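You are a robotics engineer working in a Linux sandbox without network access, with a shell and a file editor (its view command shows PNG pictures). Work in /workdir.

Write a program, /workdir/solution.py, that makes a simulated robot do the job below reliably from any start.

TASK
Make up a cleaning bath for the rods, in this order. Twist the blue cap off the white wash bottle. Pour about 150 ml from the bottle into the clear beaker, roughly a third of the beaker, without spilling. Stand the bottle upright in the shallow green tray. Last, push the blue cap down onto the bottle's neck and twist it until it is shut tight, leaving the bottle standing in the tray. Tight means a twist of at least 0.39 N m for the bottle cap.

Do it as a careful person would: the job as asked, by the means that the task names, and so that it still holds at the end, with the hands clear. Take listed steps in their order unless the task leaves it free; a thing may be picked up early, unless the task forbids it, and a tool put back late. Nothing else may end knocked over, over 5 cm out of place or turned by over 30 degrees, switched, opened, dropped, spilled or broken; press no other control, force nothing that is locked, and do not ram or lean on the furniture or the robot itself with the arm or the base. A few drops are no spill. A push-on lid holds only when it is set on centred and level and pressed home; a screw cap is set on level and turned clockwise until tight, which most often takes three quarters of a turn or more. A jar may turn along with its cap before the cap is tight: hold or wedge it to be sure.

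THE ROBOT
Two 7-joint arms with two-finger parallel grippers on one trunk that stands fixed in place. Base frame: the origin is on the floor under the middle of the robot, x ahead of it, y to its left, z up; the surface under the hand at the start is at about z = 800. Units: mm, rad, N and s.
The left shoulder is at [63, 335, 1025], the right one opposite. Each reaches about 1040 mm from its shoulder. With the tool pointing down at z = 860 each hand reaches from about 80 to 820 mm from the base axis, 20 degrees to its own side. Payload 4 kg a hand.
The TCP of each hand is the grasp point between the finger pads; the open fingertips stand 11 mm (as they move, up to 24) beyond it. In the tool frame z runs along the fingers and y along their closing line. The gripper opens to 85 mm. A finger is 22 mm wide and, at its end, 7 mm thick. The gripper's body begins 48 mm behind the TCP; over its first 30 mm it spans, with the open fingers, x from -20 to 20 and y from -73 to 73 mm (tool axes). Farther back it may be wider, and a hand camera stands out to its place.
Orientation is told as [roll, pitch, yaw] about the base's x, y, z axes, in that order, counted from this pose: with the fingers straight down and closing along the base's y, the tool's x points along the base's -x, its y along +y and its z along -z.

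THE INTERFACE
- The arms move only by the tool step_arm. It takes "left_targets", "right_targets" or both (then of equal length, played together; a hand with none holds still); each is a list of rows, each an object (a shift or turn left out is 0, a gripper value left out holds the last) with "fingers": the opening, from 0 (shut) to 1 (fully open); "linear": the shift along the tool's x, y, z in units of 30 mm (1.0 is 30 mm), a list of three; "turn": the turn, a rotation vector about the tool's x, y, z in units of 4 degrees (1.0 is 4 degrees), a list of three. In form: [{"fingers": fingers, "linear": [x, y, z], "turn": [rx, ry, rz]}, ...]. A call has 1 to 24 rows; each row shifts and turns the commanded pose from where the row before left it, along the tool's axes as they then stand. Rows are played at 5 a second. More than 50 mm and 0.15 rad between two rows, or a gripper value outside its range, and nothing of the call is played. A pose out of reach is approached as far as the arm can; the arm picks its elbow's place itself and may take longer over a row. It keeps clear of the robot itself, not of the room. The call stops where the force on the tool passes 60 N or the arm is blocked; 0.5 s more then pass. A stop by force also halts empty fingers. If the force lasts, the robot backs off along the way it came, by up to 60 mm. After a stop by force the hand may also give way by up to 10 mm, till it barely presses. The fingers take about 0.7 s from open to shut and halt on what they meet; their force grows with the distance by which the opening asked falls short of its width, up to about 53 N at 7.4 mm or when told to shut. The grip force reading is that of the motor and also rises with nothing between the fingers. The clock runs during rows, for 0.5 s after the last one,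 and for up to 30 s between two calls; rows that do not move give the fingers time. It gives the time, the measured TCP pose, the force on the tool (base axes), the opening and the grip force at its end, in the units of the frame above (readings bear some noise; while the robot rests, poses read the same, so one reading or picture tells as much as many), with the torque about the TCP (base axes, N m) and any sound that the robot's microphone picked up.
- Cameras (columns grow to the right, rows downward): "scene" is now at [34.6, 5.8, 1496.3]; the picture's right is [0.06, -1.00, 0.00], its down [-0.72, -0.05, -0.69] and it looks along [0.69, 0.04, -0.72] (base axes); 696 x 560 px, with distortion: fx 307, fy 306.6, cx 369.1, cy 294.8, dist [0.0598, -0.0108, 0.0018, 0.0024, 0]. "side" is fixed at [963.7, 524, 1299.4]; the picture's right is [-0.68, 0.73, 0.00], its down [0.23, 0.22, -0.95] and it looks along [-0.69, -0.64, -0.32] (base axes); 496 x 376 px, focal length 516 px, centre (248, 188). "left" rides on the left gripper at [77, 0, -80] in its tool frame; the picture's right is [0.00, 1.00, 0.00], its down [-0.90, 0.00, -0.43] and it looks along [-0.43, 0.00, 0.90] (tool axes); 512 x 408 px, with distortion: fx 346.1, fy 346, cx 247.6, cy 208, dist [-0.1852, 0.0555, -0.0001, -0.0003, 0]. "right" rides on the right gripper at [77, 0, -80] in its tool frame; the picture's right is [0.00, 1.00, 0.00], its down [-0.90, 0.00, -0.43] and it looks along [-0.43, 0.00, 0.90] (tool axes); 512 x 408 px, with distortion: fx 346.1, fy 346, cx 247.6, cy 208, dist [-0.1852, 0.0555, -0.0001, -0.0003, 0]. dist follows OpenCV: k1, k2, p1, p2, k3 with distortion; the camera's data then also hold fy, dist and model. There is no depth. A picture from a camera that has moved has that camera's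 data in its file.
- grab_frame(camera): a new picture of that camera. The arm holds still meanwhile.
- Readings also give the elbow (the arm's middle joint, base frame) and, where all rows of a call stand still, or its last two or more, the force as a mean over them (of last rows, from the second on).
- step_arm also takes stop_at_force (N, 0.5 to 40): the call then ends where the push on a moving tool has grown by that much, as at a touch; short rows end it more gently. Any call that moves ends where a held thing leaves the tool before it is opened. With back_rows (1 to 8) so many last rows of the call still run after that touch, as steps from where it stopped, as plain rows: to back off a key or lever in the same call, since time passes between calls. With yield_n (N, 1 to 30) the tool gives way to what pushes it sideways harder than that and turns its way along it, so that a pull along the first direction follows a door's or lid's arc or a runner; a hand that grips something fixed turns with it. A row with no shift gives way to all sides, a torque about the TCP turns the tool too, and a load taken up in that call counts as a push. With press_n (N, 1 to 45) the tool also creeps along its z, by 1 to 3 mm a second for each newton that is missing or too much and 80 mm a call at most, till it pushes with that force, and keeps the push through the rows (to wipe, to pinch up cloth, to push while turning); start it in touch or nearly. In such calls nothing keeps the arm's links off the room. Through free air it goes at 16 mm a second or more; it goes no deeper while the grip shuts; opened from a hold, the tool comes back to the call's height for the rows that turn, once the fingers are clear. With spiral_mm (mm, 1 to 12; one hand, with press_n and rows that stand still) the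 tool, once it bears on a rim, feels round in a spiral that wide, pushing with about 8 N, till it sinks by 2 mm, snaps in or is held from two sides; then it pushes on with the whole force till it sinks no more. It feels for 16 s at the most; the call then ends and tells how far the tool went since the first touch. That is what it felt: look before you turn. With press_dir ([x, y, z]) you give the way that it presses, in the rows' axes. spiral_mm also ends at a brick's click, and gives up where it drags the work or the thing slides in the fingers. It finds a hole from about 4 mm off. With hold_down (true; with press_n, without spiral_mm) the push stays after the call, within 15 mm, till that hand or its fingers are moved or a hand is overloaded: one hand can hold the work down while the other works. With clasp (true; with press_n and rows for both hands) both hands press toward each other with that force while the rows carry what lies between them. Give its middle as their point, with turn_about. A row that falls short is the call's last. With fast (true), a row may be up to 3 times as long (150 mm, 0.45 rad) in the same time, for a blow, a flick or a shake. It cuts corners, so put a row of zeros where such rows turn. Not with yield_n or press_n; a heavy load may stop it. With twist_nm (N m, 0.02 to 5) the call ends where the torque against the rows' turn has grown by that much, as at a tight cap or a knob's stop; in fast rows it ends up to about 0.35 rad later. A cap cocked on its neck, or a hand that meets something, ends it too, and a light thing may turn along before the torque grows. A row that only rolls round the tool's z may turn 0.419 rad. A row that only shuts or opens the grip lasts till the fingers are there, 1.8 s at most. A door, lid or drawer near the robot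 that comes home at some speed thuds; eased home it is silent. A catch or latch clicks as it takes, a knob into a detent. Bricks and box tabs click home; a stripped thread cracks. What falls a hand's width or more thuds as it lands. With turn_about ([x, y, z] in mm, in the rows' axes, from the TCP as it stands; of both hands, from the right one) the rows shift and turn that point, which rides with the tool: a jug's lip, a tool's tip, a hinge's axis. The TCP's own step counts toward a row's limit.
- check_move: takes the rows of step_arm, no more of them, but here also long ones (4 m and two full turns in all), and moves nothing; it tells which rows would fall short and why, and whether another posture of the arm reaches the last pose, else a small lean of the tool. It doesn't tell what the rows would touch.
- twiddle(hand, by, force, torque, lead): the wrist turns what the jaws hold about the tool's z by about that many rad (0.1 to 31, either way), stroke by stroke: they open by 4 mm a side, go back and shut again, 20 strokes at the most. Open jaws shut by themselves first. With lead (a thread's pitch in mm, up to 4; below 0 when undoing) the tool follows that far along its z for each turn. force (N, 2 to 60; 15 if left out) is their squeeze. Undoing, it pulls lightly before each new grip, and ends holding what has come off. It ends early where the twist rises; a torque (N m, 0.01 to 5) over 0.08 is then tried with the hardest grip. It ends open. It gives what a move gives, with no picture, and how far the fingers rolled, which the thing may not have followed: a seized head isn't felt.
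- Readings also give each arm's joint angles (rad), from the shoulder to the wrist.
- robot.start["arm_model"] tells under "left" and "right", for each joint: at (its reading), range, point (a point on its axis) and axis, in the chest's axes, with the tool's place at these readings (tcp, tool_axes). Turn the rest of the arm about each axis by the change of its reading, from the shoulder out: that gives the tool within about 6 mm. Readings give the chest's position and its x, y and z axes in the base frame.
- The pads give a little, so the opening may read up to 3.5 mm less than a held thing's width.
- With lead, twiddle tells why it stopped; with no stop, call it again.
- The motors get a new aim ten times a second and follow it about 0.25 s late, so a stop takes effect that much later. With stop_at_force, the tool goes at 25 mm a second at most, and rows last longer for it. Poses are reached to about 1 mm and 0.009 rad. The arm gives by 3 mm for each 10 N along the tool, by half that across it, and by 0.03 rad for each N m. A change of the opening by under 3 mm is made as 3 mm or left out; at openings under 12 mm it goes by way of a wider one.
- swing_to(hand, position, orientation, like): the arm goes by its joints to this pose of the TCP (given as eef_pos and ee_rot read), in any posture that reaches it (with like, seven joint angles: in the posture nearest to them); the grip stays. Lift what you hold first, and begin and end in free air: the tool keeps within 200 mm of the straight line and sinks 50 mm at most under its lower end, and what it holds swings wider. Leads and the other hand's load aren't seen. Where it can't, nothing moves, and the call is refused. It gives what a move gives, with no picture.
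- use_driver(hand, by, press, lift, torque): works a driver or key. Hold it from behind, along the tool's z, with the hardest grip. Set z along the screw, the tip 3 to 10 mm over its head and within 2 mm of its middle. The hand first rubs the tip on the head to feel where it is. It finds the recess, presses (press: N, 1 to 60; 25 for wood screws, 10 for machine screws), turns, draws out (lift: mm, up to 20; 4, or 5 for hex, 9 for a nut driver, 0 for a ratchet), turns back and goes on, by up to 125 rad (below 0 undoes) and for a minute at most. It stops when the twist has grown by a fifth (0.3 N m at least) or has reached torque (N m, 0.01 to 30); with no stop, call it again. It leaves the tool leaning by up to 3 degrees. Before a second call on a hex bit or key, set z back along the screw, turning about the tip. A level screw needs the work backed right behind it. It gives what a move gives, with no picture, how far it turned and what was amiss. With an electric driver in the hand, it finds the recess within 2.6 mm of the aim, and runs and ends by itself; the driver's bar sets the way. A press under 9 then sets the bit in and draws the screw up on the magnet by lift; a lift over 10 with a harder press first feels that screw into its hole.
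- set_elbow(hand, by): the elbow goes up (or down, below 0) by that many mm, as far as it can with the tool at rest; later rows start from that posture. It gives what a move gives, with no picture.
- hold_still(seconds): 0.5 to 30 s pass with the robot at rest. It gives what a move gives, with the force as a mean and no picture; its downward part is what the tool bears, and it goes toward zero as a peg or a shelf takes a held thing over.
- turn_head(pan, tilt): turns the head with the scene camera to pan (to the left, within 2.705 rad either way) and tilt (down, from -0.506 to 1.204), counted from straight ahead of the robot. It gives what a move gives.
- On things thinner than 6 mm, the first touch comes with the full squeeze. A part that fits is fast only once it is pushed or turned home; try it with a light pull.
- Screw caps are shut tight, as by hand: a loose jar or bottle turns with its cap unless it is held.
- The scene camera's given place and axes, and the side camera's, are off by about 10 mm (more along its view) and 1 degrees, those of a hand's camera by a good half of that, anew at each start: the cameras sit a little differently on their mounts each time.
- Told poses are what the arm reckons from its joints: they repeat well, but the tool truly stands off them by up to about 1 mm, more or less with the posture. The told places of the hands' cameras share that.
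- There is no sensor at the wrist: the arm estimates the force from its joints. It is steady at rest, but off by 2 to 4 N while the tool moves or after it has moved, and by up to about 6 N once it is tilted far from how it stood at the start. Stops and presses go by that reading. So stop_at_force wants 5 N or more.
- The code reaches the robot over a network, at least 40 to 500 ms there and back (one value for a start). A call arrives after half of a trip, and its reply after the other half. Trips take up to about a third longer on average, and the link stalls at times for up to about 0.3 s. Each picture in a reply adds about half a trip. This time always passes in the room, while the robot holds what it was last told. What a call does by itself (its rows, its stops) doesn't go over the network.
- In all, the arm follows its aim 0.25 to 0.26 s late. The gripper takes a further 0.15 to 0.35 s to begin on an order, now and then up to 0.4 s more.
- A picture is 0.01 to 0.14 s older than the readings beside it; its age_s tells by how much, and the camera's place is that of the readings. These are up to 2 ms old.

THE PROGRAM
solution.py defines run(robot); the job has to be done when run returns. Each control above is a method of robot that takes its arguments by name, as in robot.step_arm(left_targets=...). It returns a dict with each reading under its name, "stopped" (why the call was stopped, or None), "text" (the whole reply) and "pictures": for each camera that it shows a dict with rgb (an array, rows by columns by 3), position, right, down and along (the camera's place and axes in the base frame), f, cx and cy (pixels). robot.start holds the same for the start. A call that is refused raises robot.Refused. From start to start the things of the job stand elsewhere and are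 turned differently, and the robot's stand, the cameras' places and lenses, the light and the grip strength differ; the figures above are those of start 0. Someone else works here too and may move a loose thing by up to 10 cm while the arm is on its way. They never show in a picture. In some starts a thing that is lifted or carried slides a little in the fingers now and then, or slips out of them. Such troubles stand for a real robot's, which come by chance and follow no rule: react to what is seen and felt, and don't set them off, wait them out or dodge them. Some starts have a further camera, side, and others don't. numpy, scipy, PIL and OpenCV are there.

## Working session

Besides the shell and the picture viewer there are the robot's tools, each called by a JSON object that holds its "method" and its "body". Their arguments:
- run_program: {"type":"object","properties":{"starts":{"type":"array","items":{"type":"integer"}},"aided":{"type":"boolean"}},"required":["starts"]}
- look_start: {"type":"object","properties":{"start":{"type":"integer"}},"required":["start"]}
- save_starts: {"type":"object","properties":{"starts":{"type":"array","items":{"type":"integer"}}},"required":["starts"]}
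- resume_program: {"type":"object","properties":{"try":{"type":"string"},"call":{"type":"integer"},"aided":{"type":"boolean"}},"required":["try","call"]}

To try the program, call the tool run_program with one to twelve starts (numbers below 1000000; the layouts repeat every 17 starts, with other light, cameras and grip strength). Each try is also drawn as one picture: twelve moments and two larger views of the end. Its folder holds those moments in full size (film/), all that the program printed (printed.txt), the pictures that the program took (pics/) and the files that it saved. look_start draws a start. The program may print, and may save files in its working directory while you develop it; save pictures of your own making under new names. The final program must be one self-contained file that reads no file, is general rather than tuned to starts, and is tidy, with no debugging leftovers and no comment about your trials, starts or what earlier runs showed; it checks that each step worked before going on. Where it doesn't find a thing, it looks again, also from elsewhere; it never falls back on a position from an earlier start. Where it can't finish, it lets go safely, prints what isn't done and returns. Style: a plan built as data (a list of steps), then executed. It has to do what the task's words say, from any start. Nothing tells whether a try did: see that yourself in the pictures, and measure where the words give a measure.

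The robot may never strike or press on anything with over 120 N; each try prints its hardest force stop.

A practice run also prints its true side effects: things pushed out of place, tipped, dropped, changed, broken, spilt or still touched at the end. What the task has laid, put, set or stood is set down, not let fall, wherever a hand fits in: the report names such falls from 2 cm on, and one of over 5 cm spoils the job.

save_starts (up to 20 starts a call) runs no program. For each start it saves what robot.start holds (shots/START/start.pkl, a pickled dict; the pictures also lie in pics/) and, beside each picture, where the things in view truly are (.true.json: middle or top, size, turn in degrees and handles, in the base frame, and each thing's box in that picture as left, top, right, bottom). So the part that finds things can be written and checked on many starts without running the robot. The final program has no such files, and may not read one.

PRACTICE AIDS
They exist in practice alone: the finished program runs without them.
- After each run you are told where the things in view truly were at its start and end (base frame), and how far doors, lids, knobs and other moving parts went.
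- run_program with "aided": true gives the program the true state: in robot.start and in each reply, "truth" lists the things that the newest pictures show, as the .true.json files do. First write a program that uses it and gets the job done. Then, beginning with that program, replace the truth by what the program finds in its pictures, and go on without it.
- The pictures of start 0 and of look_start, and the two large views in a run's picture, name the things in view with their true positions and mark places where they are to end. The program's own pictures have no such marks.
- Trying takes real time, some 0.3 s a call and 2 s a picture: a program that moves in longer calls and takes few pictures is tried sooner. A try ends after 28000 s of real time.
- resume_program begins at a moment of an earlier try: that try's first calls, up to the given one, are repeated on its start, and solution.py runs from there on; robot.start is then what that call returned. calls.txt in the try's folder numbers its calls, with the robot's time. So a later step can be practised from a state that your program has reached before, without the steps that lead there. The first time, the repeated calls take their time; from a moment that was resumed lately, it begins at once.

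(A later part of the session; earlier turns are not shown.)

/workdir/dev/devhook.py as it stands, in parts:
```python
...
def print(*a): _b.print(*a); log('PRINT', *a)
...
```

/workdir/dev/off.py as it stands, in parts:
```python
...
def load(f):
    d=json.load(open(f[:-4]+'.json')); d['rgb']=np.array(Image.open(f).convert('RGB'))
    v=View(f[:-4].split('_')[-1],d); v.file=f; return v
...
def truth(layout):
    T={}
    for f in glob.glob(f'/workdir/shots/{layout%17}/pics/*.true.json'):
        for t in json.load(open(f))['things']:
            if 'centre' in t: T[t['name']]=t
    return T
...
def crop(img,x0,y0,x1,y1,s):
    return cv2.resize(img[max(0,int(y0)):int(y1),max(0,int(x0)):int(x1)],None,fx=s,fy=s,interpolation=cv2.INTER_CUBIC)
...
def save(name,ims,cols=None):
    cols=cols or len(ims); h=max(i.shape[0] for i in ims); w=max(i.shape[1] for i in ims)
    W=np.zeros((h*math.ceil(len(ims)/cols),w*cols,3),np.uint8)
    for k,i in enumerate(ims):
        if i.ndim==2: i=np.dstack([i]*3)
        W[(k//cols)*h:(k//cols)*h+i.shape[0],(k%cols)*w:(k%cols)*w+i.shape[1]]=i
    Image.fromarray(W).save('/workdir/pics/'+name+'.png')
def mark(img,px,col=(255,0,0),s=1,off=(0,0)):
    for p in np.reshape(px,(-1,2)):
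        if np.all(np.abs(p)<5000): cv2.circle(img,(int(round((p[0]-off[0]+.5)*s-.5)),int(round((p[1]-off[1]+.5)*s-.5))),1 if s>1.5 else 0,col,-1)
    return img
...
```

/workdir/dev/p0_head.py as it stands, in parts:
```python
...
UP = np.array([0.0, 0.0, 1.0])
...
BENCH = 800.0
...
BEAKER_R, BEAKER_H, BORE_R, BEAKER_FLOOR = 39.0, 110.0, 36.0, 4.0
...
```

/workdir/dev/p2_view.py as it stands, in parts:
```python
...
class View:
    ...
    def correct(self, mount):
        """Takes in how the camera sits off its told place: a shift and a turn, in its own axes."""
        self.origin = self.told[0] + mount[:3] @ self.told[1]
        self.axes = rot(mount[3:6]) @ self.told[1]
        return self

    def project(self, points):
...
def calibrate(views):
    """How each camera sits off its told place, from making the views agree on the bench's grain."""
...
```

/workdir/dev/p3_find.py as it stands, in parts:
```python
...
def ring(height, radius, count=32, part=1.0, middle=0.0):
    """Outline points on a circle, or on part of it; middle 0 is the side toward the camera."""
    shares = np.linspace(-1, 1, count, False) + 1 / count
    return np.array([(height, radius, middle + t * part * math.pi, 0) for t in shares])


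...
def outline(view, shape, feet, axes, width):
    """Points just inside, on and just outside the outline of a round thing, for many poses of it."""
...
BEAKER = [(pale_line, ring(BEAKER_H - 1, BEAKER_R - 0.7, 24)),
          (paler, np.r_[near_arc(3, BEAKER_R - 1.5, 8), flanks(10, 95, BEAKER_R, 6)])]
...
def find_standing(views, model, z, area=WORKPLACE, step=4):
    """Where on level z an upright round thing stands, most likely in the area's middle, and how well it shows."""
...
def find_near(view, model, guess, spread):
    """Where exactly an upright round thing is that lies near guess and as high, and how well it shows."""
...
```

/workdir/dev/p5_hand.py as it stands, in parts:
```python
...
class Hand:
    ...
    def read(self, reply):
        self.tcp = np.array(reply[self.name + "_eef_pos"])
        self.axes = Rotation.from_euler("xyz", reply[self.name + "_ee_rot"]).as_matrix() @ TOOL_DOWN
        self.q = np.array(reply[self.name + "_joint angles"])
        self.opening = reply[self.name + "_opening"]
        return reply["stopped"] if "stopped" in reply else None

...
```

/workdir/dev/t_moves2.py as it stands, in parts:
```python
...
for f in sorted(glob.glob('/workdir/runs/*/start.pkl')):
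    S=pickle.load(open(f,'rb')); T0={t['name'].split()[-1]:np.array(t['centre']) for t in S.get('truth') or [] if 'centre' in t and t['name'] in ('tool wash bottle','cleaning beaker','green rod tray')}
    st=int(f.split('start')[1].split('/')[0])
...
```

```bash
cd /workdir/dev; cat > t_tin.py <<'E'
exec(open('off.py').read())
note=lambda *a:None
r='031_start170054'
ims=[]
for f in sorted(glob.glob(f'../runs/{r}/pics/*.png')):
    v=load(f)
    if v.camera not in('side','scene'): continue
    c=v.project(np.array([376,180,812.]))
    if not(40<c[0]<v.rgb.shape[1]-40 and 40<c[1]<v.rgb.shape[0]-40): continue
    im=crop(v.rgb,c[0]-40,c[1]-40,c[0]+40,c[1]+40,3).copy()
    cv2.line(im,(120,0),(120,240),(0,255,0),1);cv2.line(im,(0,120),(240,120),(0,255,0),1)
    cv2.putText(im,os.path.basename(f)[:-4],(2,18),0,0.6,(255,255,0),2); ims.append(im)
save('m',ims,6)
E
python3 t_tin.py; ls ../runs/031_start170054/pics/*.png | wc -l; ls ../runs/031_start170054/pics/*.png | xargs -n1 basename | tr '\n' ' '
```

```text
111
000_left.png 000_right.png 000_scene.png 000_side.png 005_left.png 006_right.png 010_left.png 011_right.png 014_left.png 015_right.png 020_left.png 021_right.png 022_scene.png 028_right.png 029_scene.png 033_right.png 034_scene.png 035_left.png 037_left.png 044_right.png 045_left.png 047_right.png 048_left.png 051_right.png 052_left.png 055_left.png 062_right.png 065_right.png 070_right.png 079_right.png 080_scene.png 082_right.png 083_left.png 085_right.png 086_left.png 091_left.png 095_right.png 096_scene.png 098_right.png 099_left.png 101_right.png 102_left.png 104_right.png 105_left.png 112_right.png 113_scene.png 114_right.png 118_right.png 119_left.png 123_right.png 124_left.png 127_right.png 128_left.png 131_right.png 132_left.png 135_right.png 136_left.png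 140_right.png 141_left.png 144_right.png 145_left.png 148_right.png 149_left.png 153_right.png 154_left.png 157_right.png 158_left.png 161_right.png 162_left.png 165_right.png 166_left.png 170_right.png 171_left.png 175_right.png 176_left.png 178_right.png 179_scene.png 181_right.png 182_left.png 184_right.png 185_left.png 187_right.png 188_left.png 190_right.png 191_scene.png 194_left.png 198_right.png 199_scene.png 202_right.png 203_scene.png 205_right.png 234_right.png 235_scene.png 237_right.png 252_right.png 253_scene.png 256_right.png 257_scene.png 258_left.png 260_left.png 265_right.png 266_scene.png 268_right.png 274_right.png 284_right.png 287_right.png 293_right.png 299_right.png 300_scene.png 302_right.png 303_scene.png 
```

View /workdir/pics/m.png

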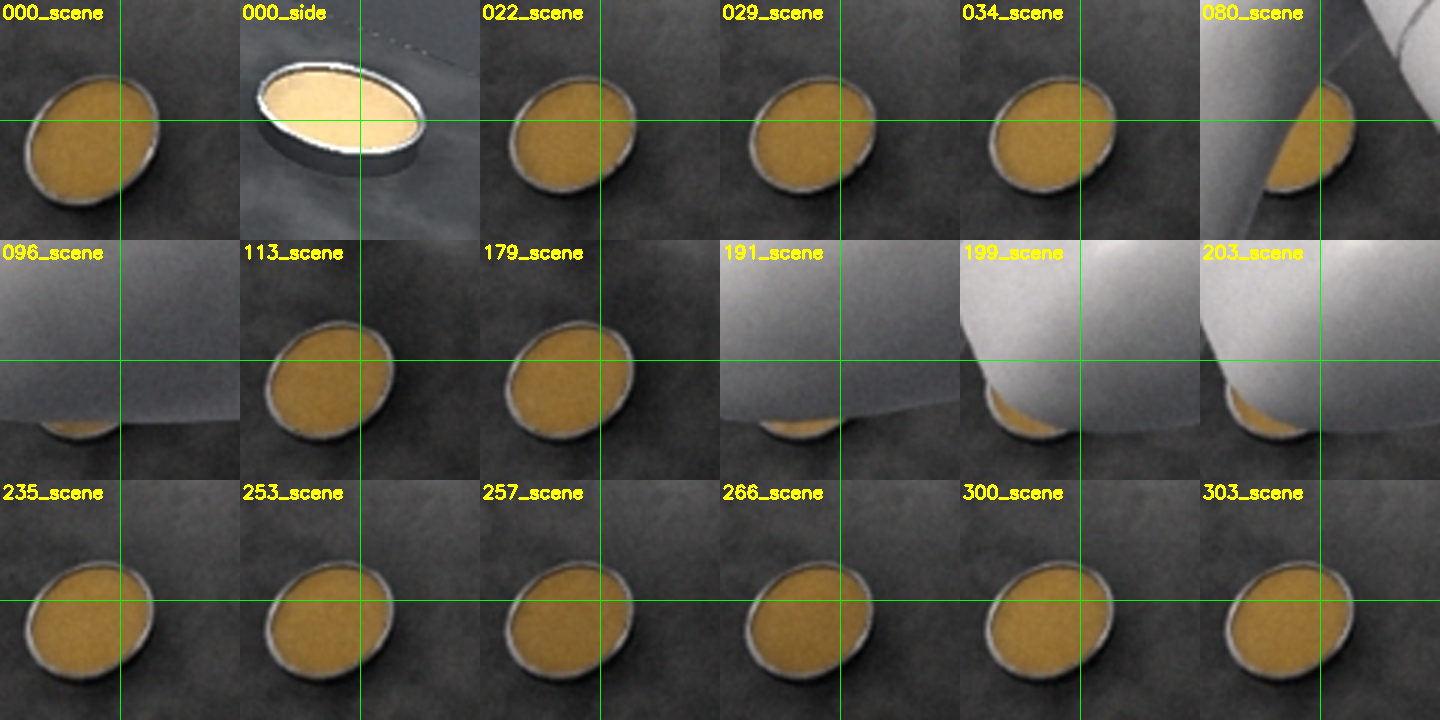

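```bash
cd /workdir/dev; cat > t_m.py <<'E'
exec(open('off.py').read())
r=sys.argv[1]; cols=int(sys.argv[2]); s=float(sys.argv[3]); ims=[]
for n in sys.argv[4:]:
    f=glob.glob(f'../runs/{r}/pics/{int(n):03d}_*.png')[0]
    v=load(f); im=cv2.resize(v.rgb,(int(512*s),int(408*s)))
    cv2.putText(im,os.path.basename(f)[:-4]+' '+str(v.origin.round().astype(int)),(2,18),0,0.5,(255,255,0),2); ims.append(im)
save('m',ims,cols)
E
python3 t_m.py 031_start170054 4 0.75 80 82 83 85 86 91 95 96 98 99 101 102; sed -n '72,102p' ../runs/031_start170054/calls.txt | tr '\n' ';'
```

```text
72 177.6 s step_arm;73 178.6 s step_arm;74 180.4 s step_arm;75 180.5 s grab_frame;76 182.6 s step_arm;77 184.7 s step_arm;78 186.5 s step_arm;79 186.5 s grab_frame;80 186.7 s grab_frame;81 188.6 s step_arm;82 188.6 s grab_frame;83 188.8 s grab_frame;84 190.6 s step_arm;85 190.7 s grab_frame;86 190.8 s grab_frame;87 192.8 s step_arm;88 192.9 s grab_frame;89 193.0 s grab_frame;90 197.3 s step_arm;91 205.8 s swing_to;92 211.3 s step_arm;93 212.1 s step_arm;94 212.1 s grab_frame;95 212.3 s grab_frame;96 213.0 s grab_frame;97 218.0 s step_arm;98 218.8 s step_arm;99 220.8 s hold_still;100 220.9 s grab_frame;101 221.1 s grab_frame;102 222.3 s step_arm;
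```

View /workdir/pics/m.png

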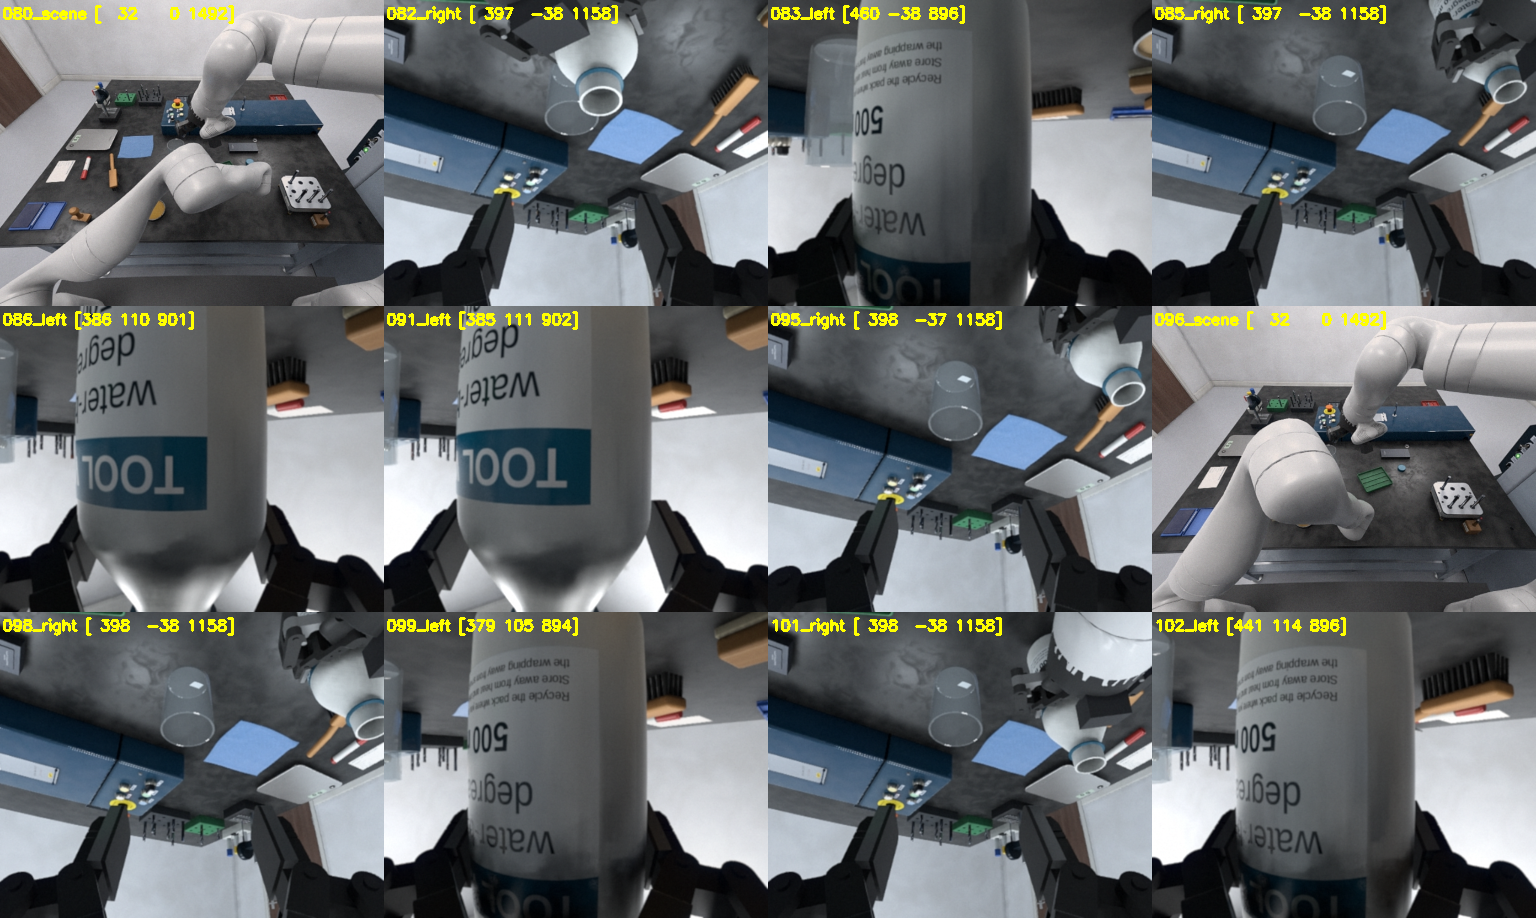

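```bash
cd /workdir/dev; cat > t_lv6.py <<'E'
exec(open('off.py').read())
note=lambda *a:None
ims=[]
for d in sorted(glob.glob('../runs/*')):
    r=os.path.basename(d)
    if not r.startswith(tuple(sys.argv[1:])): continue
    files=[x for x in sorted(glob.glob(d+'/pics/*.png')) if '/000_' not in x]
    calls=[l.split()[-1] for l in open(d+'/calls.txt') if l.split() and l.split()[0].isdigit()]
    n=0; last=None; first=None
    for i,c in enumerate(calls):
        if c=='hold_still':
            last=n
            first=first or n
        if c=='grab_frame': n+=1
    if last is None: print(r,'no pour'); continue
    M=calibrate([load(x) for x in files[:9]])
    v=load(files[last]); v.correct(M[v.camera])
    b=load(files[first-1]); b.correct(M[b.camera])
    sight=b.axes[2]
    bk,q=find_standing([b],BEAKER,BENCH,((b.origin+sight*330)[:2],(170,170)),5)
    bk,q=find_near(b,BEAKER,bk,4)
    print(r,n,len(files),bk,round(q,2),truth(int(r.split('start')[1]))['cleaning beaker']['centre'],open(d+'/printed.txt').read().strip().split('\n')[-1])
    c=v.project(bk+52*UP); k=300/np.linalg.norm(bk-v.origin)
    x0,y0=int(c[0]-60*k),int(c[1]-85*k); sc=2/k
    im=crop(v.rgb,x0,y0,x0+120*k,y0+170*k,sc).astype(float)
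    lo,hi=np.percentile(im,[2,90]); im=np.clip((im-lo)/(hi-lo)*200+20,0,255).astype(np.uint8)
    h=BEAKER_FLOOR+150000/math.pi/BORE_R**2
    mark(im,v.project(outline(v,ring(h,BORE_R,16),bk[None],UP,0)[1]),s=sc,off=(x0,y0))
    im=im[::-1,::-1].copy(); cv2.putText(im,f'{r[9:]}',(2,18),0,0.6,(255,255,0),2); ims.append(im)
save('m',ims,6)
E
python3 t_lv6.py 031
```

```text
031_start170000 88 88 [425.47 142.2  800.  ] 0.62 [425.0, 145.0, 855.0] Done, with about 160 ml in the beaker.
031_start170018 96 96 [757.12 185.97 800.  ] 0.8 [756.0, 189.0, 855.0] Done, with about 156 ml in the beaker.
031_start170036 91 91 [487.25  83.82 800.  ] 0.69 [487.0, 89.0, 855.0] Done, with about 158 ml in the beaker.
031_start170054 107 107 [656.18 113.2  800.  ] 0.5 [656.0, 110.0, 855.0] Done, with about 153 ml in the beaker.
031_start170072 90 90 [548.01 138.94 800.  ] 0.63 [546.0, 144.0, 855.0] Done, with about 153 ml in the beaker.
031_start170090 90 90 [586.25  76.95 800.  ] 0.63 [585.0, 73.0, 855.0] Done, with about 161 ml in the beaker.
031_start170108 88 88 [403.94  27.58 800.  ] 0.85 [403.0, 30.0, 855.0] Done, with about 154 ml in the beaker.
031_start170126 88 88 [594.41 -86.17 800.  ] 0.77 [594.0, -85.0, 855.0] Done, with about 154 ml in the beaker.
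031_start170144 81 81 [647.09 132.68 800.  ] 0.89 [644.0, 136.0, 855.0] Done, with about 155 ml in the beaker.
031_start170162 81 81 [654.88 180.14 800.  ] 0.8 [655.0, 184.0, 855.0] Done, with about 157 ml in the beaker.
031_start170180 86 86 [312.73   9.62 800.  ] 0.81 [309.0, 6.0, 855.0] Done, with about 157 ml in the beaker.
031_start170198 88 88 [738.55  40.74 800.  ] 0.77 [738.0, 41.0, 855.0] Done, with about 163 ml in the beaker.
```

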